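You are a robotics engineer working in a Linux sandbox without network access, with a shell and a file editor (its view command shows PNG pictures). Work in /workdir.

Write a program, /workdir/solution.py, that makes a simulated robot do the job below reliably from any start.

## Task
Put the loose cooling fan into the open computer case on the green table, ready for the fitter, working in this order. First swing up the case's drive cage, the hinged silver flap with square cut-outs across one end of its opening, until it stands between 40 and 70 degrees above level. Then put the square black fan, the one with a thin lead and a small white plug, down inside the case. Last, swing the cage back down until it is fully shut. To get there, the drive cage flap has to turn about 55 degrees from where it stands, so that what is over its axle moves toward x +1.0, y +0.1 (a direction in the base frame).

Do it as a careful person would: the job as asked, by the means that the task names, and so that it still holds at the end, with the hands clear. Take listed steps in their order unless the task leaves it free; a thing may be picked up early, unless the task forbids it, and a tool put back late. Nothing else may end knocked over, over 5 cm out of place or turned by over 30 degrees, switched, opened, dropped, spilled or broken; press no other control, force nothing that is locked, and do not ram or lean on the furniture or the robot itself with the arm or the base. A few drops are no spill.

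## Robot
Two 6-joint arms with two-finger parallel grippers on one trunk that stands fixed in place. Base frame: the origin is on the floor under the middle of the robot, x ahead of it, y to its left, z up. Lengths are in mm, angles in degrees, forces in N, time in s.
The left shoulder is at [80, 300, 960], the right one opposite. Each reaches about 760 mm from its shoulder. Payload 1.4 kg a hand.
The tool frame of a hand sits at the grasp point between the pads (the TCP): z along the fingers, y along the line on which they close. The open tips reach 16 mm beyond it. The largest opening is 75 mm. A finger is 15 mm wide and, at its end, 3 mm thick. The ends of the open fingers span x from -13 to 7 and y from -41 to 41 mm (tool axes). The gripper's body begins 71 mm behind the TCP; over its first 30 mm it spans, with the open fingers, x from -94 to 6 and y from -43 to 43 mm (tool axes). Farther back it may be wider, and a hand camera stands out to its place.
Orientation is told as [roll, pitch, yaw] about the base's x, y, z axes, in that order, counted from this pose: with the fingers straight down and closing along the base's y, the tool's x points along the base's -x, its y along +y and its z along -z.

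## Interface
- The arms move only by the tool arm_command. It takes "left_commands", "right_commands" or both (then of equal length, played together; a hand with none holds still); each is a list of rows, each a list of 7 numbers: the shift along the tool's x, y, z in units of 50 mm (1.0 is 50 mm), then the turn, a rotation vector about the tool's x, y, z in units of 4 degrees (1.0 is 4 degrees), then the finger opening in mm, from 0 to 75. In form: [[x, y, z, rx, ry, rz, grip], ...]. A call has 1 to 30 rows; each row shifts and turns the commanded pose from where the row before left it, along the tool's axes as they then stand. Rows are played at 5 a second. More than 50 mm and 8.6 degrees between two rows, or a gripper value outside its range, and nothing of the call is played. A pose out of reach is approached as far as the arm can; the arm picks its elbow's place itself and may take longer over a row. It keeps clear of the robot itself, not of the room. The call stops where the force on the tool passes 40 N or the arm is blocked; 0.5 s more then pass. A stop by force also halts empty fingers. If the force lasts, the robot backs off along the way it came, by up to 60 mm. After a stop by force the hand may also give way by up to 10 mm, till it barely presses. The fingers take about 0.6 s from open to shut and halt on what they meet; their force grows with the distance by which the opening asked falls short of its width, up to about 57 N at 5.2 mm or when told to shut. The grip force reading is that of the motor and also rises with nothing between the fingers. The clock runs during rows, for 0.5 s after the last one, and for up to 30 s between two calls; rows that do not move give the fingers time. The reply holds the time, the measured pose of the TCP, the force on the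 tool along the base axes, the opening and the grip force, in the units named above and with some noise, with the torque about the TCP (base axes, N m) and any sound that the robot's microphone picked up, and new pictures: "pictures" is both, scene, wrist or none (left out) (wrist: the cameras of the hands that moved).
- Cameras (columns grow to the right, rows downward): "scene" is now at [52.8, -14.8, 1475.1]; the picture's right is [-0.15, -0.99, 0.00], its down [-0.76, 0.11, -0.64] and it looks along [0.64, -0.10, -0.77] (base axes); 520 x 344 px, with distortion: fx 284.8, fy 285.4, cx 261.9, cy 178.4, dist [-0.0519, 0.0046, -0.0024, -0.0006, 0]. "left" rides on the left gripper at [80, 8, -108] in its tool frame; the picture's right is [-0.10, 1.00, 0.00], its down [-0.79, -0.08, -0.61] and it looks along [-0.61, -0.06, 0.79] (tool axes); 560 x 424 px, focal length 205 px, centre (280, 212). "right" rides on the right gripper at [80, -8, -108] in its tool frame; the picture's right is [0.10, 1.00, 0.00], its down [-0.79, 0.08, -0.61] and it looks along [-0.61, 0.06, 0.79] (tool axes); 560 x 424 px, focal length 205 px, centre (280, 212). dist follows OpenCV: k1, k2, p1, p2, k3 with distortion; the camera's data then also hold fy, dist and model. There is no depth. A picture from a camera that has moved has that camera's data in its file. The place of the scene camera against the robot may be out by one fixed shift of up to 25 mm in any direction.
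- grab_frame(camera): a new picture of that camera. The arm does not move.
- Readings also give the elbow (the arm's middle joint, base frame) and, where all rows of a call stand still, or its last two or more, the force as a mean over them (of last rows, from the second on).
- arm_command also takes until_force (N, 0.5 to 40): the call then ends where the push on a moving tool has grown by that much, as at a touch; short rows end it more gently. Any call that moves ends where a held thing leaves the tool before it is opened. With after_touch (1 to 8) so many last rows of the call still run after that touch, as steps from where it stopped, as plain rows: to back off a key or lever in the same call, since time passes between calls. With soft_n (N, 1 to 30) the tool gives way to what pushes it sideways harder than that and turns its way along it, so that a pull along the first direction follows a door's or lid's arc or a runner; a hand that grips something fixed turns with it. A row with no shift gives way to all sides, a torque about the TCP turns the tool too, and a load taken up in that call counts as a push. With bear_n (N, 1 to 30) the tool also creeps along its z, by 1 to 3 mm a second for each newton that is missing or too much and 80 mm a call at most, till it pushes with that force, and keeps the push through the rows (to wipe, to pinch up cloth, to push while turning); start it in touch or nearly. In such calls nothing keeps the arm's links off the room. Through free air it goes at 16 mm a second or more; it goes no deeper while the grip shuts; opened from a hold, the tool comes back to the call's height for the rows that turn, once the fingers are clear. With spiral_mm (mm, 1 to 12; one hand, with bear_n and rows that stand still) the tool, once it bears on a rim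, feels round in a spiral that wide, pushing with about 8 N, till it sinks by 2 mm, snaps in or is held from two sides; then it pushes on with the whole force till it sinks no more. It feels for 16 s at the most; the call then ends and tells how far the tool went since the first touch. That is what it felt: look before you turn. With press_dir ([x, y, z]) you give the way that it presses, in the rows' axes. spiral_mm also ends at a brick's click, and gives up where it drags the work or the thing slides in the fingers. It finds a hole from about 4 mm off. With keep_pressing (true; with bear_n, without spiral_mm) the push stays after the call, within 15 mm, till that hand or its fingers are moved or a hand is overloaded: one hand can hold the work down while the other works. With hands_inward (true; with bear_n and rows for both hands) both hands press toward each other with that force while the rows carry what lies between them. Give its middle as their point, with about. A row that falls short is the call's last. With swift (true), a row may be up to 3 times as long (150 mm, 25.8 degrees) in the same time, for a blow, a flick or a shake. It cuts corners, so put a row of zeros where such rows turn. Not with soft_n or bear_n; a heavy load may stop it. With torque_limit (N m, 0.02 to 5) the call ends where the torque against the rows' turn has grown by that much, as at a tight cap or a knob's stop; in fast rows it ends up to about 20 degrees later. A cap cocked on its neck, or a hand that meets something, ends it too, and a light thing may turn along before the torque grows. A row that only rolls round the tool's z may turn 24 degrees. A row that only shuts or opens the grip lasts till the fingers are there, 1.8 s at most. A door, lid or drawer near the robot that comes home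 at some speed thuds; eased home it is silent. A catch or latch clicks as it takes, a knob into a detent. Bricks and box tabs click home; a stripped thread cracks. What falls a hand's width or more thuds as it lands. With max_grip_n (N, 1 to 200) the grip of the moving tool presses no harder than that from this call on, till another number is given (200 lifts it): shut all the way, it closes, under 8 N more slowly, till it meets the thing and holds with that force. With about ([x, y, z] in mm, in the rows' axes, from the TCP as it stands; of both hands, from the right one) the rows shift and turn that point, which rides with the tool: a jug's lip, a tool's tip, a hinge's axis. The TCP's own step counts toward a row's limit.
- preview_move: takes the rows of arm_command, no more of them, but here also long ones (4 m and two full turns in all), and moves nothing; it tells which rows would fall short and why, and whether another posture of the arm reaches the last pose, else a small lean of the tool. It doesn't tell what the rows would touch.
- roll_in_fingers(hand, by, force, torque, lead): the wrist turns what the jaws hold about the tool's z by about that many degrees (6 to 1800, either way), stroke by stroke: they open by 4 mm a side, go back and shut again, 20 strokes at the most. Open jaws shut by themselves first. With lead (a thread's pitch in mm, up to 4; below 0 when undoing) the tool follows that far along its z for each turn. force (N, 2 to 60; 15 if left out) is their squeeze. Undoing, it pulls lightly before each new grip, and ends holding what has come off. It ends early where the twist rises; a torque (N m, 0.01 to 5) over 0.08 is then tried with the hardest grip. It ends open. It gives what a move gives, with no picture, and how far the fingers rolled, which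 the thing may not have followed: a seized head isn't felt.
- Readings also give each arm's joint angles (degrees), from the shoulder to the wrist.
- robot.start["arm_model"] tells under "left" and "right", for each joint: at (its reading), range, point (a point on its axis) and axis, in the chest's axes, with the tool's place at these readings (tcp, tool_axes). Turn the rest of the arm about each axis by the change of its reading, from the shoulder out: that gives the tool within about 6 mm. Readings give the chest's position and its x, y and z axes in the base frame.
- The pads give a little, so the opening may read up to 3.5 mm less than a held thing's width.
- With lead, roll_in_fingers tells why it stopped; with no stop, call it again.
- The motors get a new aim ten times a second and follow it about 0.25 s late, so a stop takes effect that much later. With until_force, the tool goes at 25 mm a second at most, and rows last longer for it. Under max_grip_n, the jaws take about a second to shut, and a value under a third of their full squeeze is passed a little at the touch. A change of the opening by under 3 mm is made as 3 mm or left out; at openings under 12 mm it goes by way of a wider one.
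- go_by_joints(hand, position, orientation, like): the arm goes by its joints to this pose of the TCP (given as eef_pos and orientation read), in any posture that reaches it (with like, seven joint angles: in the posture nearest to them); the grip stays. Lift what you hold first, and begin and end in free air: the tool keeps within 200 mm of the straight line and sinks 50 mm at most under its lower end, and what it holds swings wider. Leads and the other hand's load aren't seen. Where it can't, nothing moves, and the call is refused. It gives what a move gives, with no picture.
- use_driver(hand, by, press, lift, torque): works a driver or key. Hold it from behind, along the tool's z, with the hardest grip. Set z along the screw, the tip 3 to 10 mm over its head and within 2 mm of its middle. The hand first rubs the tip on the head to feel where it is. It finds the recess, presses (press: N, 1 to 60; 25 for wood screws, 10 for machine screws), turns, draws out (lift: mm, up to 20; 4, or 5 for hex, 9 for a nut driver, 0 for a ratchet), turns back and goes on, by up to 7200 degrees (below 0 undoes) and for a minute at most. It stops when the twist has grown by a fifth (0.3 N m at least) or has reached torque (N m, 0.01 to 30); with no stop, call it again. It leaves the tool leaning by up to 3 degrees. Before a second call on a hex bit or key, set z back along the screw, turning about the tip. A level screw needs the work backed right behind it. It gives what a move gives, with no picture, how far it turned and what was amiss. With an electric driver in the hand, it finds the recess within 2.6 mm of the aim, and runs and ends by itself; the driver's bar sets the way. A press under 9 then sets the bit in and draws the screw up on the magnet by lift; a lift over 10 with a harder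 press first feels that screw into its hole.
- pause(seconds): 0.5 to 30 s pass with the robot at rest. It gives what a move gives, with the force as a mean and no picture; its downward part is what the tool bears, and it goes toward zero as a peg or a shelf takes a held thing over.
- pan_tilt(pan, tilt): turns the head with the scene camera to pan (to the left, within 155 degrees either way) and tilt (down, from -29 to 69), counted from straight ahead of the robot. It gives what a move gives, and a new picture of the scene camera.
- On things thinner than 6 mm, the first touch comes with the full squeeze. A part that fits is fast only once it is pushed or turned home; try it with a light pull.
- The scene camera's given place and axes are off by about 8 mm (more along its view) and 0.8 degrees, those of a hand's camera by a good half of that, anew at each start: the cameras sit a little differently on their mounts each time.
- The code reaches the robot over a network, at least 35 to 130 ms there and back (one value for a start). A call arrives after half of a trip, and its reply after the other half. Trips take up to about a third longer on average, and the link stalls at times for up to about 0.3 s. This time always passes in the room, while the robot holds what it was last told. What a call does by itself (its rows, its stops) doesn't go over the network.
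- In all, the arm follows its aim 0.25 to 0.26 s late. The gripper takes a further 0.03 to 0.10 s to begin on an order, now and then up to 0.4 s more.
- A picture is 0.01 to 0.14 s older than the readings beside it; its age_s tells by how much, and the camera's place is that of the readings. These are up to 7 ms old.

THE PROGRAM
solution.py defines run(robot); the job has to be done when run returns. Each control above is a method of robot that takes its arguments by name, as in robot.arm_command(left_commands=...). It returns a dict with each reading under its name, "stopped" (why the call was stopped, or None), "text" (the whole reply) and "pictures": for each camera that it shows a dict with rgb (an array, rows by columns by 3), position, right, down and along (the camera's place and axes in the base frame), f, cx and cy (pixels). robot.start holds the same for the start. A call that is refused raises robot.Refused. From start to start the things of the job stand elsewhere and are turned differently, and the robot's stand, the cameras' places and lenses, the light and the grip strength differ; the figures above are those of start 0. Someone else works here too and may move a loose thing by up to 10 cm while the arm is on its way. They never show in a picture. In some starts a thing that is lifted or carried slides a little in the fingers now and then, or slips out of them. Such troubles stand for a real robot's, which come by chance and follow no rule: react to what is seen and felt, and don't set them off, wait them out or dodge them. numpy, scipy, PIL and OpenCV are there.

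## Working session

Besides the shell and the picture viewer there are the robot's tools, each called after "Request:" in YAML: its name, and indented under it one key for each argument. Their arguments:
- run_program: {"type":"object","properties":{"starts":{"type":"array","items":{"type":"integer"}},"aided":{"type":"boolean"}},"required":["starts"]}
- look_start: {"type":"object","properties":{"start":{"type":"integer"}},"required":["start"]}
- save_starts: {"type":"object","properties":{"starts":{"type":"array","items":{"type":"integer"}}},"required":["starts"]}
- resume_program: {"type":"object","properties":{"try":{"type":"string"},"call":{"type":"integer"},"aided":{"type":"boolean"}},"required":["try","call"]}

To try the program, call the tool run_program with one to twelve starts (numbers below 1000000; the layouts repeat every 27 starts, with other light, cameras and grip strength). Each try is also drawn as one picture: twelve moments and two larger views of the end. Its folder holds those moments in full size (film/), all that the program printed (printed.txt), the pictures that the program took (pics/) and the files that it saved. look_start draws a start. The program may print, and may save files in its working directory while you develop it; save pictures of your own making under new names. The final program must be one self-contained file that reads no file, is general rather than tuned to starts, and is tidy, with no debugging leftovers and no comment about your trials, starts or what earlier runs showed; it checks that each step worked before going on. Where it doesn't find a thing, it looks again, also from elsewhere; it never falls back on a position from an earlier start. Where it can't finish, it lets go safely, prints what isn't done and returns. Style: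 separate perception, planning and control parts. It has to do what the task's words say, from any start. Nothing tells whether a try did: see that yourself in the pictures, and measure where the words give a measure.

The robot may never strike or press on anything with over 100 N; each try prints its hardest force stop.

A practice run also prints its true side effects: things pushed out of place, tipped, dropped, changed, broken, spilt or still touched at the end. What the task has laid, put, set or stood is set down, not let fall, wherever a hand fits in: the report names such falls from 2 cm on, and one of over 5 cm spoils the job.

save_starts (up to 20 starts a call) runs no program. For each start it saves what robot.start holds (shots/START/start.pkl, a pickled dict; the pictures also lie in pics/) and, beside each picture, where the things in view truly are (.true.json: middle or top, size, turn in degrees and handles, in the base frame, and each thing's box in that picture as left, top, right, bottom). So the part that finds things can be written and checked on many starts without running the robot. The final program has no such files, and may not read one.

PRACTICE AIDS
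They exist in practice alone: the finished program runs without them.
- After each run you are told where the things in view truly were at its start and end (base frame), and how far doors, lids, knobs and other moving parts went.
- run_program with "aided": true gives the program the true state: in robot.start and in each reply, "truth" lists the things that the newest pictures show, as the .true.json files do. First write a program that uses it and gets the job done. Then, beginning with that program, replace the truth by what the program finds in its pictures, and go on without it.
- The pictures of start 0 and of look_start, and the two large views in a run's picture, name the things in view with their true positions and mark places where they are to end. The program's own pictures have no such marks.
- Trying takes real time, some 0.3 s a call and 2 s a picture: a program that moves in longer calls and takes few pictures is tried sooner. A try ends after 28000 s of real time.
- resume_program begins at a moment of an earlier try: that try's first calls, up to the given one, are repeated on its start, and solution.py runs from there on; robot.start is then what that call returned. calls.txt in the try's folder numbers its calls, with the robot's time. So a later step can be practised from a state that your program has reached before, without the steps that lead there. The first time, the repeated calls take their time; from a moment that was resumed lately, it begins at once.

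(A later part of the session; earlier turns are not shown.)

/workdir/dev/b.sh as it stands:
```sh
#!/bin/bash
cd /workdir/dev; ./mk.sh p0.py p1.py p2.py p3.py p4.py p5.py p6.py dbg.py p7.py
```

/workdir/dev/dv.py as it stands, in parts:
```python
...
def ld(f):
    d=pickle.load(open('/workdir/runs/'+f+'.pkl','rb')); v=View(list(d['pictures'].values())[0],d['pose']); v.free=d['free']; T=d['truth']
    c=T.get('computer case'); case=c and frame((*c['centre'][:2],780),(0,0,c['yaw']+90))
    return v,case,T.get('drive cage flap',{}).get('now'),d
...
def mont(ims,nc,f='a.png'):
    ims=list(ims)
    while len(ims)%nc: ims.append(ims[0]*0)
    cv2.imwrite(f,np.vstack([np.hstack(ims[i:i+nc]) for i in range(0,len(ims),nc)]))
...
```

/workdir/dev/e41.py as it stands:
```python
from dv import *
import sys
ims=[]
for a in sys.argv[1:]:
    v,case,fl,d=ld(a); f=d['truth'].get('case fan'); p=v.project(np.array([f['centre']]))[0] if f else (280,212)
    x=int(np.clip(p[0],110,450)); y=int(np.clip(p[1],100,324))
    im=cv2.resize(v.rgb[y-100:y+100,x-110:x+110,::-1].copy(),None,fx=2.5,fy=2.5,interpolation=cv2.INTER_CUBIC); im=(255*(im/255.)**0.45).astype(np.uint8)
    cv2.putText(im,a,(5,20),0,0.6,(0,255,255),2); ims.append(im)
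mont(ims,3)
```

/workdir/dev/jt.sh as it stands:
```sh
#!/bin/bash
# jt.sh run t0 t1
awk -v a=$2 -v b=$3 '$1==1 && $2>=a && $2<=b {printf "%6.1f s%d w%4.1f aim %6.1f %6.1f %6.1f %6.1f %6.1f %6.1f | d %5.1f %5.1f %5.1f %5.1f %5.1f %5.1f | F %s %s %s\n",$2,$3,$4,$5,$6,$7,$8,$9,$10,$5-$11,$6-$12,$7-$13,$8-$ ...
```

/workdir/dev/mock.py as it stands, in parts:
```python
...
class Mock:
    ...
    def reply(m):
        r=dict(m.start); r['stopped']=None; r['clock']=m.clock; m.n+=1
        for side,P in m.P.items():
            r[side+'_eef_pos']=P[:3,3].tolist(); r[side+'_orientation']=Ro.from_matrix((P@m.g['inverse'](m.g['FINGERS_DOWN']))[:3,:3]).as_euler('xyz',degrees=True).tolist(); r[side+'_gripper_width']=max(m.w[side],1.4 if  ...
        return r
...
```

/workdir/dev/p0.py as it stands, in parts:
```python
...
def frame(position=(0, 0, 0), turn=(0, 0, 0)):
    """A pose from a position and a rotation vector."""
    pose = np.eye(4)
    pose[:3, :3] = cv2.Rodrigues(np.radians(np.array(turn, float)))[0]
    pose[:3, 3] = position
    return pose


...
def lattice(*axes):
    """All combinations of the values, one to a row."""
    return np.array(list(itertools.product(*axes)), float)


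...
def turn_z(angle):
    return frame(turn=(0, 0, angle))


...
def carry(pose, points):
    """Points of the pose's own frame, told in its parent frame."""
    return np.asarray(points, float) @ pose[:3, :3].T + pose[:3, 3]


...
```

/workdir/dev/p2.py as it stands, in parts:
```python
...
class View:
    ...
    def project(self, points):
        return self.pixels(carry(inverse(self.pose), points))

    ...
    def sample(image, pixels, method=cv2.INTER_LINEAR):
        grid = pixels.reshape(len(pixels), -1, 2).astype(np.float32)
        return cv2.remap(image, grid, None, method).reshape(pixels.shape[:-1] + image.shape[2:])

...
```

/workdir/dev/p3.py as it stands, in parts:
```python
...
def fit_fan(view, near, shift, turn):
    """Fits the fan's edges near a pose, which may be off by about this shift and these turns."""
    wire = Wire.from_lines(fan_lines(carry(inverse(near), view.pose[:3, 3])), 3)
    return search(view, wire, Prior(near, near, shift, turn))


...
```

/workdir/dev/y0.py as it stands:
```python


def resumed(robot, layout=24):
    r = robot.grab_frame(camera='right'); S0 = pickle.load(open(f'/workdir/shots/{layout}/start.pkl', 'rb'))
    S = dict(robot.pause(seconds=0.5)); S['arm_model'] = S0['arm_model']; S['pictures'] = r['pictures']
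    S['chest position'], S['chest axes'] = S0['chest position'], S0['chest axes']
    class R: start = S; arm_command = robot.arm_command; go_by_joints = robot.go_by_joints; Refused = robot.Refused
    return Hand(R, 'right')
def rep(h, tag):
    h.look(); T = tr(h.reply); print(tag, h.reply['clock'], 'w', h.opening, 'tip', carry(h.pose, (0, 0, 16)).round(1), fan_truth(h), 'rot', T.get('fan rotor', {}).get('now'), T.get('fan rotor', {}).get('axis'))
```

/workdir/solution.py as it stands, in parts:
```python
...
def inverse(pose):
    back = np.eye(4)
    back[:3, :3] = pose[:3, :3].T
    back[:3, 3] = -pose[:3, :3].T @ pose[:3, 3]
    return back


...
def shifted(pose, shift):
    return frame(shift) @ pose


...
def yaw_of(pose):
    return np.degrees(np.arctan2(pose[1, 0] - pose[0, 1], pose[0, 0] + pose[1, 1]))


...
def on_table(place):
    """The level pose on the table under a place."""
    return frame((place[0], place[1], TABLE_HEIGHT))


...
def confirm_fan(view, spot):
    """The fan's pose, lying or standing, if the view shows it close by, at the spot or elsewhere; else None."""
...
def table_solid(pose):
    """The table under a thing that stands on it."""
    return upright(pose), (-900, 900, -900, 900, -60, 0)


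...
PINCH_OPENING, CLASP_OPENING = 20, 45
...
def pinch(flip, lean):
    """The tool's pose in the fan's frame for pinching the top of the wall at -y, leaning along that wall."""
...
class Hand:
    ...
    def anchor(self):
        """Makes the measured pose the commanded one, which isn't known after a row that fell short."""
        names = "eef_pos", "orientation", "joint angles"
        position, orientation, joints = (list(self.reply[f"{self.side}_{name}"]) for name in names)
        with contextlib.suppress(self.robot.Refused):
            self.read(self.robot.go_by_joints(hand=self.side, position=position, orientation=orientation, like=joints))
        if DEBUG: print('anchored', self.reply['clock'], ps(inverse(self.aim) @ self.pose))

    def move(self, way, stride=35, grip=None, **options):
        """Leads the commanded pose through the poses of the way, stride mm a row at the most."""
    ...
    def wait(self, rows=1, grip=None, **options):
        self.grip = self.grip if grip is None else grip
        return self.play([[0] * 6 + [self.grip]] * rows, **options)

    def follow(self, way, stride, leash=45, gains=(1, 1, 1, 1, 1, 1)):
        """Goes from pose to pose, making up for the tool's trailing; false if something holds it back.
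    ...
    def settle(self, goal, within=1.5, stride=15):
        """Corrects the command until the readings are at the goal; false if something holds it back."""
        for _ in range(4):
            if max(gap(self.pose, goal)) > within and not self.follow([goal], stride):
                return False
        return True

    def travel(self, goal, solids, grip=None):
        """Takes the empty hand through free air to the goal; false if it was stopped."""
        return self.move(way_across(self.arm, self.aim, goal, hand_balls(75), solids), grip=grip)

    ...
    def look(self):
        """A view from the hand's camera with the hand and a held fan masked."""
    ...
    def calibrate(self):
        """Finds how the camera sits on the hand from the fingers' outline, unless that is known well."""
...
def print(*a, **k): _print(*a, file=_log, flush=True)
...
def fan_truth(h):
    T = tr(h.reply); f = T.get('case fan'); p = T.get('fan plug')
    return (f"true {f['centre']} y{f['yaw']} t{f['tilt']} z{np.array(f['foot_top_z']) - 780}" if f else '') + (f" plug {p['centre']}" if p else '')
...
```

View /workdir/dev/a.png

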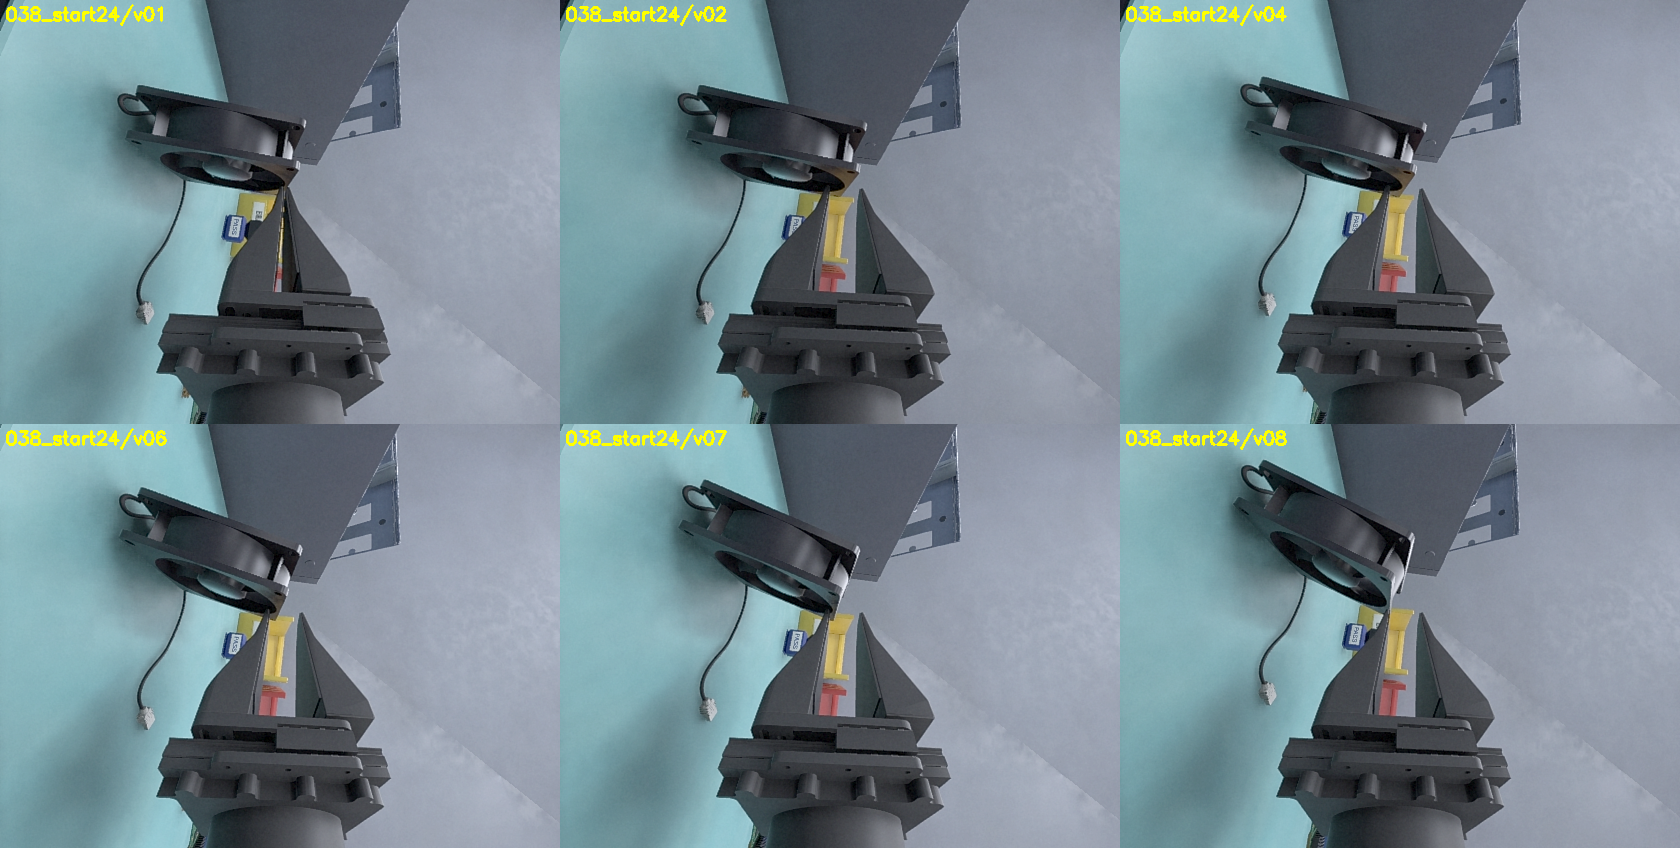

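```bash
cd /workdir/runs; cat ../dev/dv.py; for r in 031* 032* 035* 037*; do echo "== $r"; grep -n "fan fit\|standing\|pinched\|sunk\|clasped" $r/log.txt | head -9 | cut -c1-190; done | head -120
```

```text
from lib import *
DEBUG=False
load_parts(['p0.py','p1.py','p2.py','p3.py','p4.py','p5.py'],globals())
np.set_printoptions(suppress=True,precision=1,linewidth=200)
def ld(f):
    d=pickle.load(open('/workdir/runs/'+f+'.pkl','rb')); v=View(list(d['pictures'].values())[0],d['pose']); v.free=d['free']; T=d['truth']
    c=T.get('computer case'); case=c and frame((*c['centre'][:2],780),(0,0,c['yaw']+90))
    return v,case,T.get('drive cage flap',{}).get('now'),d
def draw(v,wire,pose,k=2,im=None):
    if im is None: im=cv2.resize(v.rgb[:,:,::-1],None,fx=k,fy=k,interpolation=cv2.INTER_CUBIC)
    px,_=v.outline(wire,pose); n,fo,st,sh=find_edges(v,wire,pose,2)
    for p,s,f_,h in zip(px,st,fo,sh):
        if h: cv2.circle(im,tuple(np.round((p+0.5)*k-0.5).astype(int)),1 if k<2 else 2,(0,255,0) if s>0.5 and abs(f_)<1.2 else (0,0,255),-1)
    return im
def mont(ims,nc,f='a.png'):
    ims=list(ims)
    while len(ims)%nc: ims.append(ims[0]*0)
    cv2.imwrite(f,np.vstack([np.hstack(ims[i:i+nc]) for i in range(0,len(ims),nc)]))
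def ps(P): return f"{P[:3, 3].round(1)}{rotation_vector(P).round(1)}"
== 031_start0
42:  fan fit 6 0.83 240 [ 557.3 -287.3  782.5][-1.  -1.6 88.2]
44:standing 7 90 180 15 90 [-20.   0. -30.]
45:  fan fit 7 0.87 209 [ 555.  -285.8  782.9][ -2.8  -0.5 178. ] [ 2.3 -1.4  0.5][ 0.1  0.1 -0.1] true [552.0, -289.0, 792.0] y179.0 t0 plug [569.0, -354.0, 783.0]
46:  fan fit 8 0.86 200 [ 554.6 -285.9  783. ][ -2.7  -0.5 178. ] [0.4 0.2 0.1][-0.1 -0.  -0. ] true [552.0, -289.0, 792.0] y179.0 t0 plug [569.0, -354.0, 783.0]
47:pinched 1.2 [ 5.8 -1.9 -0.9] [ -4.7   2.3 -12.7]
52:  fan fit 9 0.85 233 [ 547.1 -268.4  828.1][ -37.1 -112.   114.3] [-0.3  2.1 -8.5][-0.4  1.5  6.9] true [535.0, -278.0, 824.0] y151.0 t90 plug [547.0, -298.0, 783.0]
53:clasped 24.1 [ 1.3 -0.1  1. ][-0.2  0.3 -0. ]
== 031_start2
41:  fan fit 6 0.68 216 [564.7 -46.9 769.5][  2.4  -0.2 117.9]
43:standing 16 90 180 25 90 [  0.   0. -15.]
44:  fan fit 7 0.72 216 [565.3 -47.8 772.7][  -3.     2.  -151.7] [-0.   1.   3.2][-0.2 -0.9  0.4] true [564.0, -46.0, 792.0] y-151.0 t0
45:  fan fit 8 0.72 202 [567.  -50.6 773.7][  -3.4    2.8 -151.3] [-0.1  3.2  1.1][-0.6 -0.1  0.4] true [564.0, -46.0, 792.0] y-151.0 t0
46:pinched 1.3 [9.4 3.3 2.7] [ -6.2  -2.6 -11.7]
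49:  fan fit 9 0.62 240 [562.2 -35.5 815. ][ -16.9  123.3 -119.3] [ 2.6 15.9  2.1][-2.2 -1.8 -3.4] true [563.0, -48.0, 820.0] y-167.0 t90
50:clasped 24.5 [-2.7 -0.3  1.5][ 0.1 -0.5  0. ]
== 031_start8
42:  fan fit 6 0.84 215 [ 558.4 -226.6  778.6][  0.1  -1.4 119.5]
44:standing 65 270 0 15 0 [  0. -60.   0.]
45:  fan fit 7 0.76 207 [ 557.1 -227.   779.2][ 1.2 -0.6 29.3] [-1.3  0.3  0.6][ 0.3  0.1 -0.2] true [556.0, -230.0, 792.0] y118.0 t0 plug [570.0, -354.0, 783.0]
46:  fan fit 8 0.76 199 [ 557.1 -228.1  779.4][ 0.9 -0.6 29.1] [-0.5 -1.   0.3][-0.2  0.1 -0.1] true [556.0, -230.0, 792.0] y118.0 t0 plug [570.0, -354.0, 783.0]
47:pinched 1.4 [5.3 2.3 1.3] [ -5.3  -1.  -16.7]
64:  fan fit 11 0.83 216 [ 559.  -286.2  779.4][-1.1  0.4 97.6]
66:standing 5 90 180 15 90 [ 20.   0. -15.]
67:  fan fit 12 0.86 207 [ 559.5 -286.1  779.7][   0.3   -1.7 -172.5] [-0.5 -0.1  0.3][ 0.2 -0.2 -0.1] true [557.0, -288.0, 794.0] y97.0 t2 plug [568.0, -354.0, 783.0]
68:  fan fit 13 0.87 200 [ 559.3 -286.6  779.9][   0.3   -1.6 -172.6] [0.3 0.5 0.2][-0.1 -0.  -0.1] true [557.0, -288.0, 794.0] y97.0 t2 plug [568.0, -354.0, 783.0]
== 032_start17
40:  fan fit 6 0.87 240 [ 585.  -117.1  778.1][  -1.8   -2.3 -179.8]
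42:standing 8 180 0 25 90 [-20.   0.  15.]
43:  fan fit 7 0.87 216 [ 588.1 -118.6  778.5][-1.7  1.1  0. ] [ 3.1 -1.5  0.5][-0.2 -0.1 -0.2] true [586.0, -117.0, 794.0] y92.0 t2 z[ 0. 27.]
44:  fan fit 8 0.84 205 [ 588.9 -118.6  778.7][-1.7  1.   0. ] [0.8 0.1 0.2][ 0. -0.  0.] true [586.0, -117.0, 794.0] y92.0 t2 z[ 0. 27.]
45:pinched 1.4 [ 8.5  2.1 -0.6] [ -9.8  -3.  -15.8]
50:  fan fit 9 0.79 239 [ 571.1 -127.7  815.2][-86.7 -24.   26.6] [-1.8  9.5  1. ][1.4 1.8 1.8] true [566.0, -115.0, 820.0] y143.0 t90 z[ 0. 80.]
51:clasped 24.3 [-1.3  0.8  1.2][ 0.  -0.1  0.2]
== 032_start18
41:  fan fit 6 0.87 240 [ 675.8 -172.1  774.9][  1.7   0.3 124.2]
43:standing 23 90 180 45 90 [-20. -20.   0.]
44:  fan fit 7 0.82 216 [ 678.2 -171.7  776.6][  -1.3    0.7 -145.7] [-2.2  1.1  1.7][0.3 0.1 0.1] true [676.0, -173.0, 792.0] y-58.0 t0 z[ 0. 25.]
45:  fan fit 8 0.86 207 [ 679.  -171.7  777.2][  -1.4    0.8 -145.8] [-0.6  0.4  0.7][-0.1 -0.  -0.1] true [676.0, -173.0, 792.0] y-58.0 t0 z[ 0. 25.]
46:pinched 1.3 [ 8.2  2.8 -0.8] [ -7.8  -1.6 -17.8]
52:  fan fit 9 0.75 240 [ 652.6 -173.9  815.5][ -15.4  120.7 -120.8] [ 0.2  3.3 -6.3][-0.  -1.6 -1.9] true [655.0, -187.0, 820.0] y-78.0 t90 z[ 0. 80.]
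53:clasped 23.7 [3.1 0.  1.9][-0.   0.2  0.1]
== 032_start24
40:  fan fit 6 0.85 240 [ 638.  -115.6  786.6][ -3.5  -2.9 156.4]
42:standing 22 90 180 45 90 [-40. -20. -15.]
43:  fan fit 7 0.9 216 [ 631.3 -122.2  788.3][   2.2   -0.4 -113.3] [ 8.6 -3.5  2.2][-0.7 -1.2  0.3] true [630.0, -125.0, 792.0] y68.0 t0 z[ 0. 25.]
44:  fan fit 8 0.86 216 [ 630.4 -122.7  786.9][   1.8   -0.4 -113.3] [ 0.9 -0.7 -1.4][-0.2 -0.3  0. ] true [630.0, -125.0, 792.0] y68.0 t0 z[ 0. 25.]
45:pinched 1.4 [ 6.   3.6 -0.3] [ -6.2  -4.7 -17.3]
50:  fan fit 9 0.71 240 [ 604.  -112.1  831.4][   3.9 -123.5  128.8] [-6.1  3.4 -9.6][ 2.9  2.2 -3.4] true [597.0, -131.0, 824.0] y2.0 t87 z[ 0. 89.] plug [619.0, -257.0, 782.0]
== 032_start6
40:  fan fit 6 0.82 237 [584.1  12.2 787.3][ -3.5  -1.1 122.6]
42:standing 16 270 0 35 90 [  0. -80.  15.]
43:  fan fit 7 0.88 216 [583.6   7.5 787.6][-1.6 -2.9 32.5] [-3.  -3.7  0.3][-0.2 -0.1 -0.1] true [579.0, 2.0, 794.0] y121.0 t2 z[ 0. 27.]
44:  fan fit 8 0.87 207 [582.6   7.7 788.9][-1.8 -2.9 32.5] [-0.7  0.6  1.4][-0.2  0.   0.1] true [579.0, 2.0, 794.0] y121.0 t2 z[ 0. 27.]
45:pinched 1.2 [ 6.1  4.5 -0.3] [ -7.6  -4.5 -20.6]
51:  fan fit 9 0.76 240 [606.  -74.2 829.9][-84.2 -40.9  36.8] [ 9.6  1.1 -7.6][-1.1 -3.8 -0.9] true [590.0, -75.0, 820.0] y138.0 t90 z[ 0. 80.]
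52:clasped 24.2 [-4.   0.8  0.3][-0.2 -0.6  0.1]
== 035_start12
40:  fan fit 6 0.83 240 [ 666.9 -183.5  769.2][  3.7   1.1 122.5]
42:standing 23 90 180 35 90 [-60.   0. -15.]
43:  fan fit 7 0.82 216 [ 666.5 -182.3  770.8][  -4.7    2.1 -147.3] [-0.3 -1.3  1.6][-0.3 -0.6  0.1] true [670.0, -184.0, 792.0] y-55.0 t0 z[ 0. 25.]
44:  fan fit 8 0.82 208 [ 668.2 -183.   771.2][  -5.     1.9 -147.3] [-1.   1.6  0.5][ 0.1 -0.2 -0.1] true [670.0, -184.0, 792.0] y-55.0 t0 z[ 0. 25.]
45:pinched 1.3 [8.5 1.8 0.4] [ -9.4  -1.2 -18.9]
62:  fan fit 11 0.78 240 [ 649.8 -184.   769.8][  3.7   1.  119.8]
64:standing 21 90 180 35 90 [-40.   0.   0.]
65:  fan fit 12 0.86 216 [ 648.5 -183.8  771.1][  -4.8    1.7 -150.2] [ 1.1 -0.8  1.1][ 0.1 -0.8 -0.1] true [652.0, -184.0, 792.0] y-58.0 t0 z[ 0. 25.]
66:  fan fit 13 0.87 207 [ 649.2 -183.6  771. ][  -4.9    1.8 -150.2] [-0.8  0.1 -0. ][-0.1 -0.1  0. ] true [652.0, -184.0, 792.0] y-58.0 t0 z[ 0. 25.]
== 035_start14
42:  fan fit 6 0.89 211 [ 488.4 -220.   772.7][  4.6   0.3 113.9]
44:standing 68 270 0 5 0 [  0. -60.   0.]
45:  fan fit 7 0.79 192 [ 491.4 -222.   780.3][ 1.4  3.2 23.4] [ 1.6 -2.6  7.8][-1.1  0.5 -0.6] true [494.0, -224.0, 792.0] y27.0 t0 z[ 0. 25.] plug [520.0, -354.0, 782.0]
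46:  fan fit 8 0.75 185 [ 492.7 -222.7  780.8][ 1.3  3.3 23.4] [ 0.8 -1.2  0.6][-0.1  0.1 -0. ] true [494.0, -224.0, 792.0] y27.0 t0 z[ 0. 25.] plug [520.0, -354.0, 782.0]
47:pinched 1.4 [ 1.7  3.1 -0.2] [ -2.5  -1.5 -18.5]
62:  fan fit 11 0.88 216 [ 485.  -280.2  775.6][  3.6   1.3 100.3]
64:standing 10 90 180 5 90 [ 20.   0. -30.]
65:  fan fit 12 0.9 199 [ 484.4 -283.8  778.9][  -4.8    0.5 -169.8] [1.4 3.4 3.4][ 1.1 -0.3 -0.2] true [492.0, -284.0, 792.0] y14.0 t0 z[ 0. 25.] plug [516.0, -357.0, 785.0]
66:  fan fit 13 0.91 190 [ 485.7 -284.9  778.9][  -4.7    0.5 -170. ] [-1.1  1.3  0.1][-0.   0.1 -0.1] true [492.0, -284.0, 792.0] y14.0 t0 z[ 0. 25.] plug [516.0, -357.0, 785.0]
== 035_start19
39:  fan fit 6 0.86 240 [ 597.9 -165.4  775. ][  1.6   3.1 142. ]
41:standing 15 90 180 35 90 [-20.   0.   0.]
42:  fan fit 7 0.91 216 [ 602.5 -163.6  774.4][  -2.7   -1.1 -128.4] [-4.3  2.5 -0.5][ 0.2  0.3 -0.4] true [600.0, -161.0, 792.0] y49.0 t0 z[ 0. 25.]
43:  fan fit 8 0.91 207 [ 603.2 -163.   774.5][  -2.7   -1.1 -128.4] [-0.9  0.2  0.2][ 0.  0. -0.] true [600.0, -161.0, 792.0] y49.0 t0 z[ 0. 25.]
44:pinched 1.1 [ 8.6  3.7 -0.7] [-11.5  -4.4 -19.7]
62:  fan fit 11 0.86 240 [ 583.9 -156.5  773.4][  1.4   3.3 143. ]
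64:standing 18 90 180 35 90 [  0. -20.   0.]
65:  fan fit 12 0.92 216 [ 589.2 -150.4  774.6][  -2.6   -1.1 -126.9] [-8.   0.6  1.5][0.1 0.4 0. ] true [587.0, -151.0, 792.0] y50.0 t0 z[ 0. 25.]
66:  fan fit 13 0.91 205 [ 590.  -150.3  774.9][  -2.6   -1.1 -127.1] [-0.6  0.6  0.4][ 0.   0.1 -0.1] true [587.0, -151.0, 792.0] y50.0 t0 z[ 0. 25.]
== 035_start2
41:  fan fit 6 0.67 216 [564.4 -47.  769.8][  1.9  -0.  117.7]
43:standing 15 90 180 25 90 [-20.   0. -15.]
44:  fan fit 7 0.72 216 [565.5 -47.8 772.5][  -3.     2.1 -151.5] [-0.5  1.1  2.7][-0.6 -1.   0.7] true [564.0, -46.0, 792.0] y-151.0 t0 z[ 0. 25.]
45:  fan fit 8 0.73 203 [566.7 -50.1 774.4][  -3.8    2.5 -151.3] [0.  2.5 2. ][-0.5 -0.5  0.1] true [564.0, -46.0, 792.0] y-151.0 t0 z[ 0. 25.]
46:pinched 1.4 [9.9 3.1 1.5] [ -9.4  -3.9 -20.7]
49:  fan fit 9 0.64 240 [543.2 -36.  816.4][ -16.1  123.8 -119.9] [ 2.3 13.8  0.2][-1.8 -1.3 -3.3] true [544.0, -49.0, 820.0] y-167.0 t90 z[ 0. 80.]
51:clasped 24.5 [ 0.1 -1.6  1.5][ 0.3  0.  -0.1]
== 035_start24
40:  fan fit 6 0.85 240 [ 638.1 -116.2  787. ][-0.4 -3.4 66.3]
42:standing 23 180 180 45 90 [-40. -40. -15.]
43:  fan fit 7 0.9 216 [ 631.2 -122.4  788.4][   2.2   -0.5 -113.3] [ 8.3 -3.8  1.9][-0.7 -1.1  0.3] true [630.0, -125.0, 792.0] y68.0 t0 z[ 0. 25.]
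44:  fan fit 8 0.87 216 [ 630.6 -122.1  787.1][   1.9   -0.5 -113.3] [ 0.  -0.7 -1.3][-0.1 -0.2  0.1] true [630.0, -125.0, 792.0] y68.0 t0 z[ 0. 25.]
45:pinched 1.4 [ 6.3  3.9 -0.4] [ -5.3  -4.9 -16.3]
50:  fan fit 9 0.23 235 [ 591.6 -151.8  804.8][  -6.7  126.6 -115.8] [ 7.3 29.5 10.2][-4.6 -5.9  2.2] true [594.0, -207.0, 794.0] y1.0 t179 z[ 0. 28.] plug [619.0, -258.0, 783.0]
62:  fan fit 12 0.4 199 [ 788.5 -475.4  850.8][-75.9 -53.6  50.9]
69:  fan fit 13 0.41 169 [ 778.5 -502.4  857.9][-69.5 -74.6  69.2]
74:  fan fit 14 0.76 240 [ 602.4 -201.7  786.6][-3.4 -2.9 90. ]
== 035_start7
41:  fan fit 6 0.77 233 [ 566.8 -171.9  773.2][-0.8  0.4 30. ]
43:standing 72 0 0 25 0 [  0. -60.   0.]
44:  fan fit 7 0.75 213 [ 566.1 -170.8  777. ][-0.9  0.7 30.4] [-0.1  1.2  3.8][0.1 0.3 0.4] true [565.0, -172.0, 792.0] y-61.0 t0 z[ 0. 25.] plug [570.0, -304.0, 783.0]
45:  fan fit 8 0.76 204 [ 566.3 -171.1  776.5][-0.8  0.9 30.4] [ 0.  -0.3 -0.4][0.1 0.1 0. ] true [565.0, -172.0, 792.0] y-61.0 t0 z[ 0. 25.] plug [570.0, -304.0, 783.0]
46:pinched 1.3 [7.6 5.2 1.3] [-10.5  -5.2 -23.1]
58:  fan fit 11 0.78 216 [ 566.1 -231.9  777. ][ -1.3   2.2 104.2]
60:standing 9 90 180 15 90 [ 20.   0. -15.]
61:  fan fit 12 0.83 203 [ 567.9 -230.9  780.2][  -0.9   -4.2 -165.9] [-2.  -0.3  3.2][ 0.7 -0.2 -0.2] true [566.0, -230.0, 794.0] y-77.0 t2 z[ 0. 27.] plug [570.0, -304.0, 783.0]
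62:  fan fit 13 0.83 200 [ 567.9 -230.3  780.2][  -1.3   -4.4 -165.9] [-0.1 -0.6  0. ][ 0.1 -0.3  0. ] true [566.0, -230.0, 794.0] y-77.0 t2 z[ 0. 27.] plug [570.0, -304.0, 783.0]
== 037_start12
38:  fan fit 6 0.82 240 [ 667.  -183.2  769.3][  3.9   0.9 122.6]
41:standing 24 90 180 35 90 [-60.   0. -12.] [ -8.  65.  78. -53.  62.  90.] [37. 29. 22.]
42:  fan fit 7 0.83 216 [ 667.2 -183.2  771.4][  -4.8    2.  -147.3] [-0.1 -0.   2.1][-0.  -0.9 -0.1] true [670.0, -184.0, 792.0] y-55.0 t0 z[ 0. 25.]
43:  fan fit 8 0.83 209 [ 669.1 -183.   771. ][  -5.1    1.9 -147.3] [-1.7  1.  -0.3][ 0.  -0.2 -0. ] true [670.0, -184.0, 792.0] y-55.0 t0 z[ 0. 25.]
```

```bash
cd /workdir/dev; cat > e42.py <<'E'
from dv import *
import sys,glob
ims=[]
for r in sys.argv[1:]:
    v,case,fl,d=ld(r+'/v06'); f=d['truth'].get('case fan')
    if not f: continue
    P=frame((*f['centre'][:2],780),(0,0,f['yaw']))
    fit=max((fit_fan(v,P@turn_z(0),12,3),),key=lambda x:x.merit); P=fit.pose
    g=lattice(np.arange(100,-100,-0.6),np.arange(100,-100,-0.6),[2]); n=int(round(len(g)**.5))
    im=v.sample(v.rgb,v.project(carry(P,g.reshape(n,n,3))))[:,:,::-1].copy(); im=(255*(im/255.)**0.6).astype(np.uint8)
    cv2.putText(im,f"{r} y{f['yaw']:.0f}",(5,15),0,0.5,(0,255,255),1); ims.append(im)
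mont(ims,5)
E
python3 e42.py 031_start0 031_start2 031_start8 032_start17 032_start18 032_start24 032_start6 035_start12 035_start14 035_start19 035_start7 037_start15 037_start23 037_start14 037_start24
```

```text
(no output)
```

View /workdir/dev/a.png

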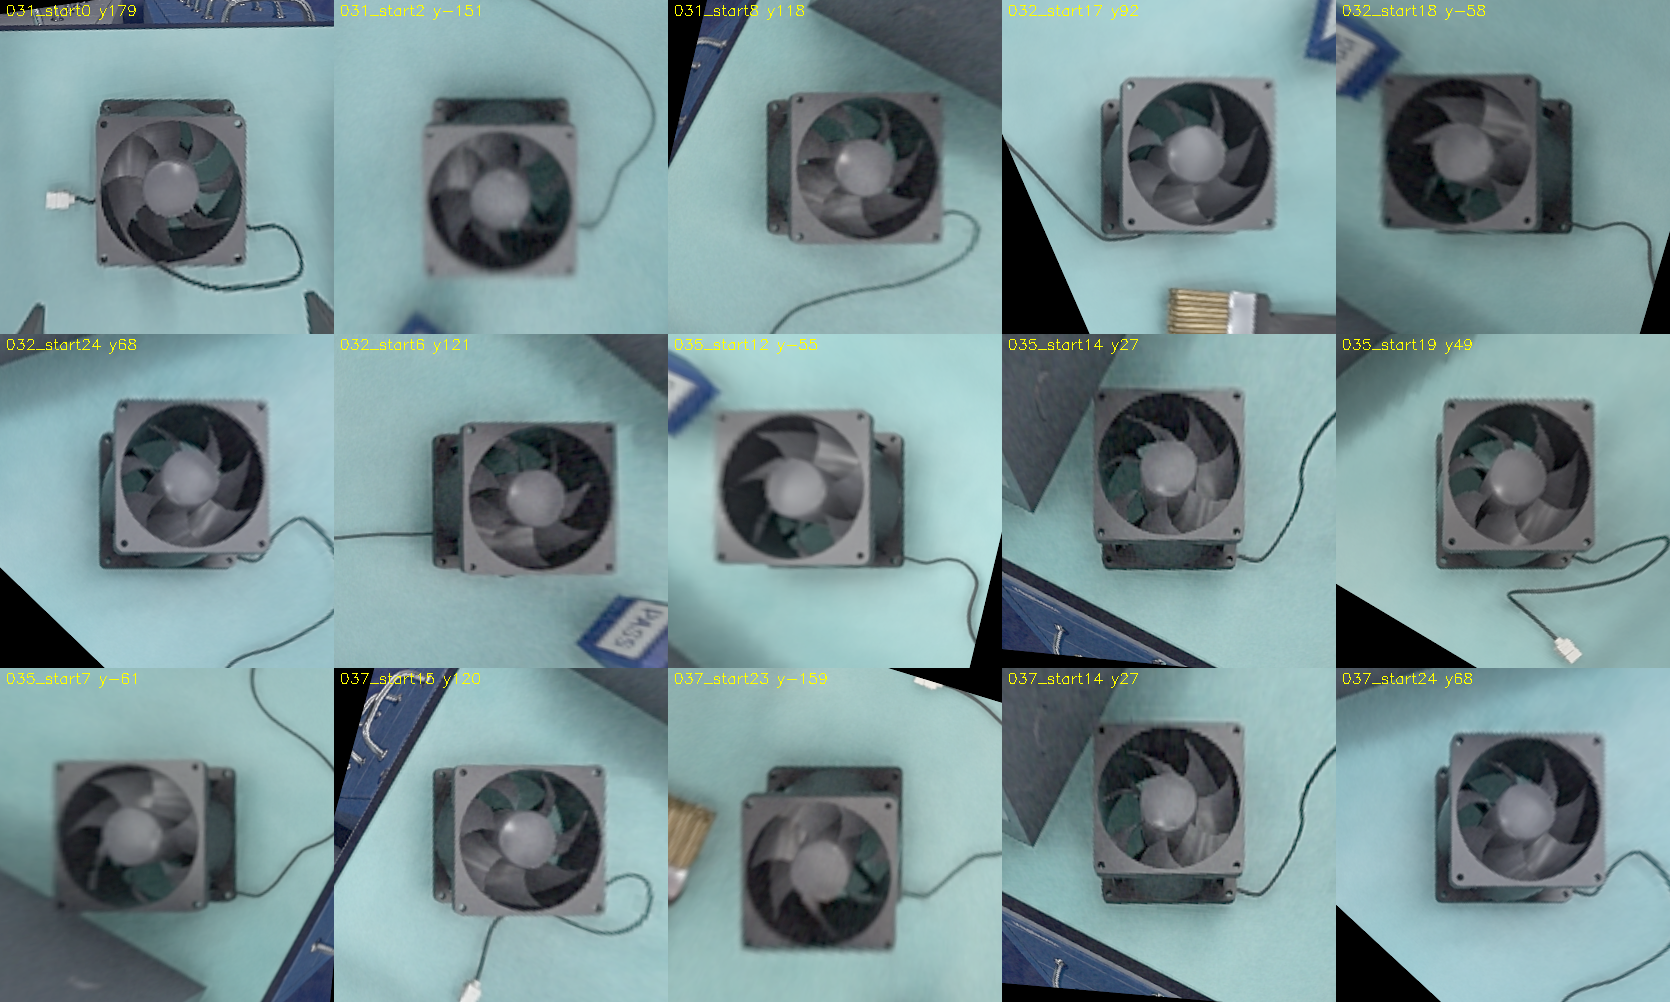

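```bash
cd /workdir/runs; grep -h "standing\|pinched\|roll\|sunk" 037_start24/log.txt | cut -c1-150 | head -24; grep "fan fit" 037_start24/log.txt | sed -n 5,12p | cut -c1-170; cd ../dev; python3 e41.py 037_start24/v12 037_start24/v13 037_start24/v14 037_start24/v17 037_start24/v18 037_start24/v19
```

```text
standing 22 180 180 45 90 [-40. -40. -12.] [ -5.  59.  86. -56.  55.  90.] [51. 45. 41.]
pinched 1.4 [ 5.2  4.1 -0.1] [-10.6  -6.1 -18.3]
   roll 105.3 [-0.7  1.2  6.2] 1.4 true [598.0, -156.0, 845.0] y5.0 t86 z[ 24. 106.]
   sunk 109.5 23 [ 0.7 -0.2  6. ] [ -0.5  -2.5 -12.1] 1.1 true [598.0, -154.0, 824.0] y5.0 t92 z[ 2. 86.]
standing 9 180 0 25 90 [  0. -80.  12.] [ 23.  62.  80. -52. -66. -90.] [44. 36. 31.]
pinched 0.0 [ 4.1  0.9 -0.3] [ -7.2  -1.  -15.1]
standing 17 270 0 35 90 [  0. -80.   0.] [ 23.  63.  78. -51. -68. -90.] [66. 61. 58.]
pinched 0.0 [6.2 0.8 0.8] [ -8.3  -2.3 -20.4]
standing 27 180 0 45 90 [  0. -80.   0.] [ 22.  59.  88. -57. -57. -90.] [81. 77. 75.]
pinched 1.4 [ 7.3  0.1 -0. ] [ -8.8  -1.3 -16.7]
   roll 257.1 [ 7.4  3.  21.2] 0.0 true [625.0, -270.0, 795.0] y24.0 t176 z[ 0. 30.] plug [619.0, -260.0, 783.0]
   sunk 257.1 8 [0. 0. 8.] [0. 0. 0.] 0.0 true [625.0, -270.0, 795.0] y24.0 t176 z[ 0. 30.] plug [619.0, -260.0, 783.0]
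standing 28 0 0 45 90 [-40. -60.   0.] [ 19.  58.  90. -58. -60. -90.] [63. 59. 56.]
pinched 1.4 [ 2.6  1.6 -4.5] [ -7.6  -0.9 -16.6]
   roll 306.4 [20.7 -6.5  2.1] 0.0 true [615.0, -331.0, 792.0] y22.0 t180 z[ 0. 25.]
   sunk 306.4 8 [0. 0. 8.] [0. 0. 0.] 0.0 true [615.0, -331.0, 792.0] y22.0 t180 z[ 0. 25.]
standing 21 0 0 35 90 [-20. -80.   0.] [  9.  64.  75. -49. -68. -90.] [46. 39. 34.]
pinched 1.1 [1.4 1.  0. ] [ -5.2  -2.1 -19.7]
   roll 354.0 [ 31.2  10.1 -42.2] 0.0 true [610.0, -328.0, 792.0] y23.0 t180 z[ 0. 25.]
   sunk 354.0 8 [0. 0. 8.] [0. 0. 0.] 0.0 true [610.0, -328.0, 792.0] y23.0 t180 z[ 0. 25.]
standing 28 0 0 45 90 [-20. -80.   0.] [  9.  59.  87. -56. -57. -90.] [64. 60. 57.]
pinched 1.4 [ 2.6  0.1 -4.5] [ -7.   -1.7 -12.9]
   roll 406.9 [ 0.4 -0.6  0.1] 1.4 true [601.0, -410.0, 838.0] y0.0 t88 z[ 14. 102.]
   sunk 410.3 23 [-0.  -0.1  7.1] [ 0.6  1.8 -6.2] 1.4 true [602.0, -410.0, 823.0] y-1.0 t87 z[ 0. 87.]
  fan fit 12 0.79 240 [ 606.7 -204.8  786.4][ -6.    0.5 179.7]
  fan fit 13 0.82 216 [ 603.2 -204.4  788.5][-0.2 -4.   0. ] [-3.3  0.4  2.4][ 0.1 -0.2  0.2] true [596.0, -210.0, 794.0] y1.0 t178 z[ 0. 28.] plug [619.0, -258.0, 783.0]
  fan fit 14 0.8 204 [ 602.3 -205.2  788.9][-0.2 -4.1  0.1] [-0.9 -0.8  0.4][ 0. -0.  0.] true [596.0, -210.0, 794.0] y1.0 t178 z[ 0. 28.] plug [619.0, -258.0, 783.0]
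  fan fit 17 0.8 240 [ 605.1 -205.4  785.9][-3.1 -3.  91.7]
  fan fit 18 0.81 216 [ 601.3 -204.6  790.3][ 0.2 -4.   1.9] [-3.5  0.9  4.7][ 0.3 -0.2  0.1] true [596.0, -210.0, 794.0] y3.0 t179 z[ 0. 28.] plug [619.0, -258.0, 783.0]
  fan fit 19 0.79 210 [ 600.5 -206.6  790.2][ 0.3 -4.   1.7] [-0.8 -2.  -0.1][ 0.1  0.1 -0.1] true [596.0, -210.0, 794.0] y3.0 t179 z[ 0. 28.] plug [619.0, -258.0, 783.0]
  fan fit 22 0.8 240 [ 607.5 -203.2  786.2][   6.    -0.3 -177.6]
  fan fit 23 0.79 216 [ 600.9 -202.4  792.2][ 0.5 -4.   2.6] [-6.1  1.   6.4][ 0.7 -0.1  0.3] true [597.0, -208.0, 794.0] y4.0 t179 z[ 0. 28.] plug [619.0, -258.0, 783.0]
```

View /workdir/dev/a.png

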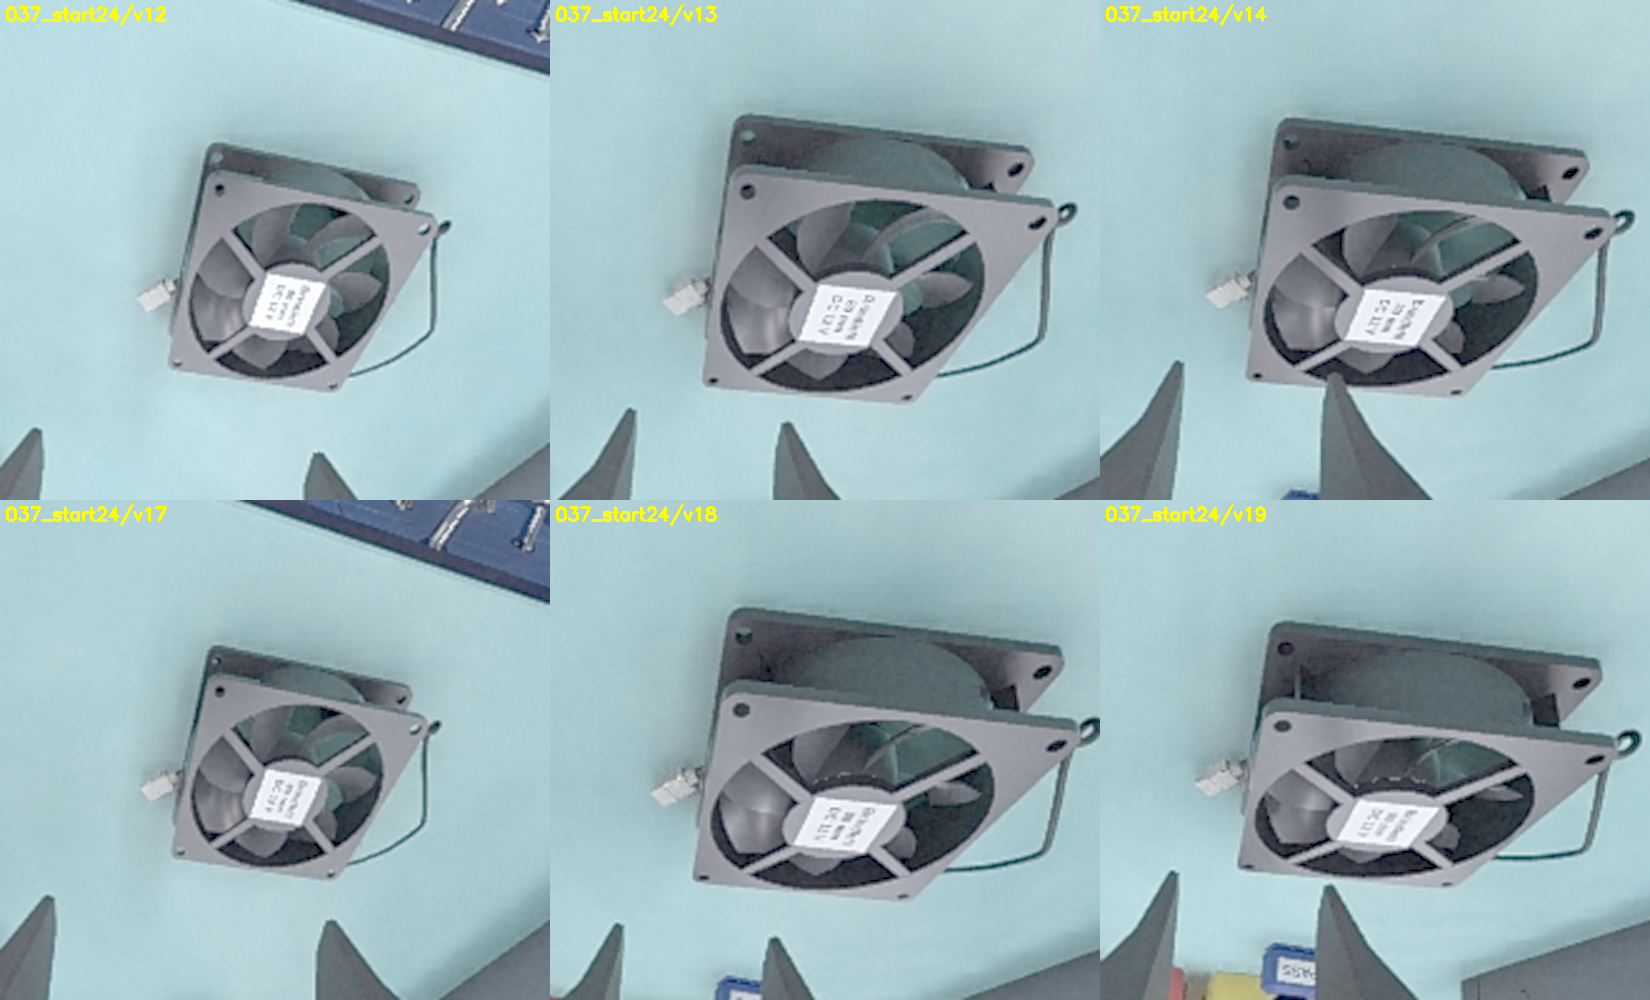

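```bash
cd /workdir/runs; grep -n "pictures\|pan_tilt" 037_start24/calls.txt | sed -n 18,34p | cut -c1-140; sed -n 1,3p 037_start24/calls.txt | cut -c1-200; grep -n "fan fit 1[23]\|standing\|pinched" 037_start24/log.txt | head -6 | cut -c1-100
```

```text
1 1.8 s arm_command
2 2.5 s arm_command
3 5.0 s arm_command
41:standing 22 180 180 45 90 [-40. -40. -12.] [ -5.  59.  86. -56.  55.  90.] [51. 45. 41.]
44:pinched 1.4 [ 5.2  4.1 -0.1] [-10.6  -6.1 -18.3]
55:  fan fit 12 0.79 240 [ 606.7 -204.8  786.4][ -6.    0.5 179.7]
58:standing 9 180 0 25 90 [  0. -80.  12.] [ 23.  62.  80. -52. -66. -90.] [44. 36. 31.]
59:  fan fit 13 0.82 216 [ 603.2 -204.4  788.5][-0.2 -4.   0. ] [-3.3  0.4  2.4][ 0.1 -0.2  0.2] tru
61:pinched 0.0 [ 4.1  0.9 -0.3] [ -7.2  -1.  -15.1]
```

```bash
cd /workdir/runs; awk '$2>112 && $2<175' 037_start24/calls.txt | tr '\n' ';' | sed 's/arm_command/a/g'; echo; ../dev/jt.sh 037_start24 125 165 | cut -c1-70
```

```text
67 112.9 s a;68 113.8 s a;69 115.2 s a;70 119.8 s a;71 120.5 s a;72 122.9 s a;73 124.7 s a;74 126.4 s a;75 127.2 s a;76 130.1 s a;77 131.2 s pan_tilt;78 137.1 s a;79 137.8 s a;80 144.2 s a;81 145.0 s a;82 145.7 s a;83 148.2 s a;84 149.0 s a;85 151.7 s a;86 152.5 s a;87 153.2 s a;88 154.0 s a;89 154.7 s a;90 156.5 s a;91 157.6 s a;92 159.3 s a;93 160.3 s a;94 162.0 s a;95 162.8 s a;96 163.5 s a;97 164.9 s a;98 165.6 s a;99 167.4 s a;100 169.1 s a;101 169.9 s a;102 172.9 s a;103 173.9 s pan_tilt;
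 126.4 s0 w45.1 aim    5.7   38.3   45.5   62.9    0.4    0.6 | d  -0.
 127.2 s0 w45.1 aim    5.7   38.3   45.5   62.9    0.4    0.6 | d   0.
 130.1 s0 w75.1 aim  -27.2   12.5   71.4   86.1    0.4   -2.2 | d  -0.
 137.1 s0 w75.1 aim    5.9   56.2   25.5   77.3   -0.5    1.2 | d   0.
 137.8 s0 w75.1 aim    5.9   56.2   25.5   77.3   -0.5    1.2 | d   0.
 144.2 s0 w40.0 aim    6.6   48.6   47.4   55.4   -3.5    5.8 | d   0.
 145.0 s0 w40.0 aim    6.8   47.8   50.0   52.4   -3.8    6.1 | d   0.
 145.7 s0 w40.0 aim    6.8   47.8   50.0   52.4   -3.8    6.1 | d   0.
 148.2 s0 w40.0 aim    6.8   47.6   54.3   48.1   -3.6    5.8 | d   0.
 149.0 s0 w40.0 aim    6.8   47.6   54.3   48.1   -3.6    5.8 | d   0.
 151.7 s0 w20.0 aim    6.8   47.6   54.3   48.1   -3.6    5.8 | d   0.
 152.5 s0 w20.0 aim    6.7   47.6   55.7   46.6   -3.3    5.7 | d   0.
 153.2 s0 w20.0 aim    6.7   47.8   56.4   45.8   -3.1    5.4 | d   0.
 154.0 s0 w20.0 aim    6.7   48.4   56.0   46.0   -3.3    5.3 | d   0.
 154.7 s0 w20.0 aim    6.7   49.2   55.8   45.6   -3.5    5.5 | d   0.
 156.5 s0 w20.0 aim    6.7   50.6   56.9   43.7   -3.5    5.6 | d   0.
 157.6 s0 w20.0 aim    6.6   50.9   57.6   43.6   -3.7    5.7 | d   0.
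 159.3 s0 w 0.0 aim    6.6   50.9   57.6   43.6   -3.7    5.7 | d   0.
 160.3 s0 w 0.0 aim    6.6   49.9   56.6   43.8   -3.5    5.6 | d   0.
 162.0 s0 w20.0 aim    6.6   49.9   56.6   43.8   -3.5    5.6 | d   0.
 162.8 s0 w20.0 aim    6.6   49.4   56.7   44.1   -3.5    5.6 | d   0.
 163.5 s0 w20.0 aim    6.7   48.2   57.0   45.0   -3.5    5.6 | d   0.
 164.9 s0 w20.0 aim    6.8   45.5   53.2   51.1   -3.6    5.8 | d   0.
```

```bash
cd /workdir/dev; cat > y2.py <<'E'
def run(robot):
    h = resumed(robot); h.anchor(); h.calibrate()
    peek = h.pose
    solids = [table_solid(on_table((0, 0)))]
    for dx, lean, dy, deep in ((0, 25, 0, -6), (-14, 25, 0, -6), (10, 25, 0, -6), (-6, 25, 0, -6), (-6, 25, 4, -6), (-6, 25, -4, -6), (-6, 35, 0, -6)):
        h.travel(peek, solids, grip=75)
        fan = confirm_fan(h.look(), on_table((600, -205)))
        fan = fan @ turn_z(-90 * round(yaw_of(fan) / 90))
        tool = shifted(pinch(0, lean), (dx, dy, 0))
        h.travel(shifted(fan @ tool, (0, 0, 50)), solids, grip=40)
        for height, shift in ((40, 8), (20, 4)):
            h.settle(shifted(fan @ tool, (0, 0, height)))
            fan = fit_fan(h.look(), fan, shift, 2.5).pose
        h.wait(3, grip=PINCH_OPENING)
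        h.follow([shifted(fan @ tool, (0, 0, height)) for height in (15, 11, 8, 5)], 10)
        h.follow([shifted(fan @ tool, (0, 0, deep))] * 2, 3)
        def tips(tag):
            f = fit_fan(h.look(), fan, 3, 1.5)
            print(tag, len(_views), 'w', h.opening, 'tip', carry(inverse(fan) @ h.pose, (6, 0, 16)).round(1), 'seen', carry(inverse(f.pose) @ h.pose, (6, 0, 16)).round(1), round(f.share, 2), fan_truth(h)[:50], h.reply['right_grip_force'])
        print('case', dx, lean, dy); tips(' pressed')
        h.wait(5, grip=0); tips(' shut')
        p = h.pose
        h.move([shifted(p, (0, 0, 15))], 10); tips(' up')
        h.move([shifted(p, (0, 0, 0))], 10); h.wait(5, grip=20)
        h.move([shifted(p, (0, 0, 50))], 15)
E
./b.sh; cat y0.py y2.py >> ../solution.py
```

```text
(no output)
```

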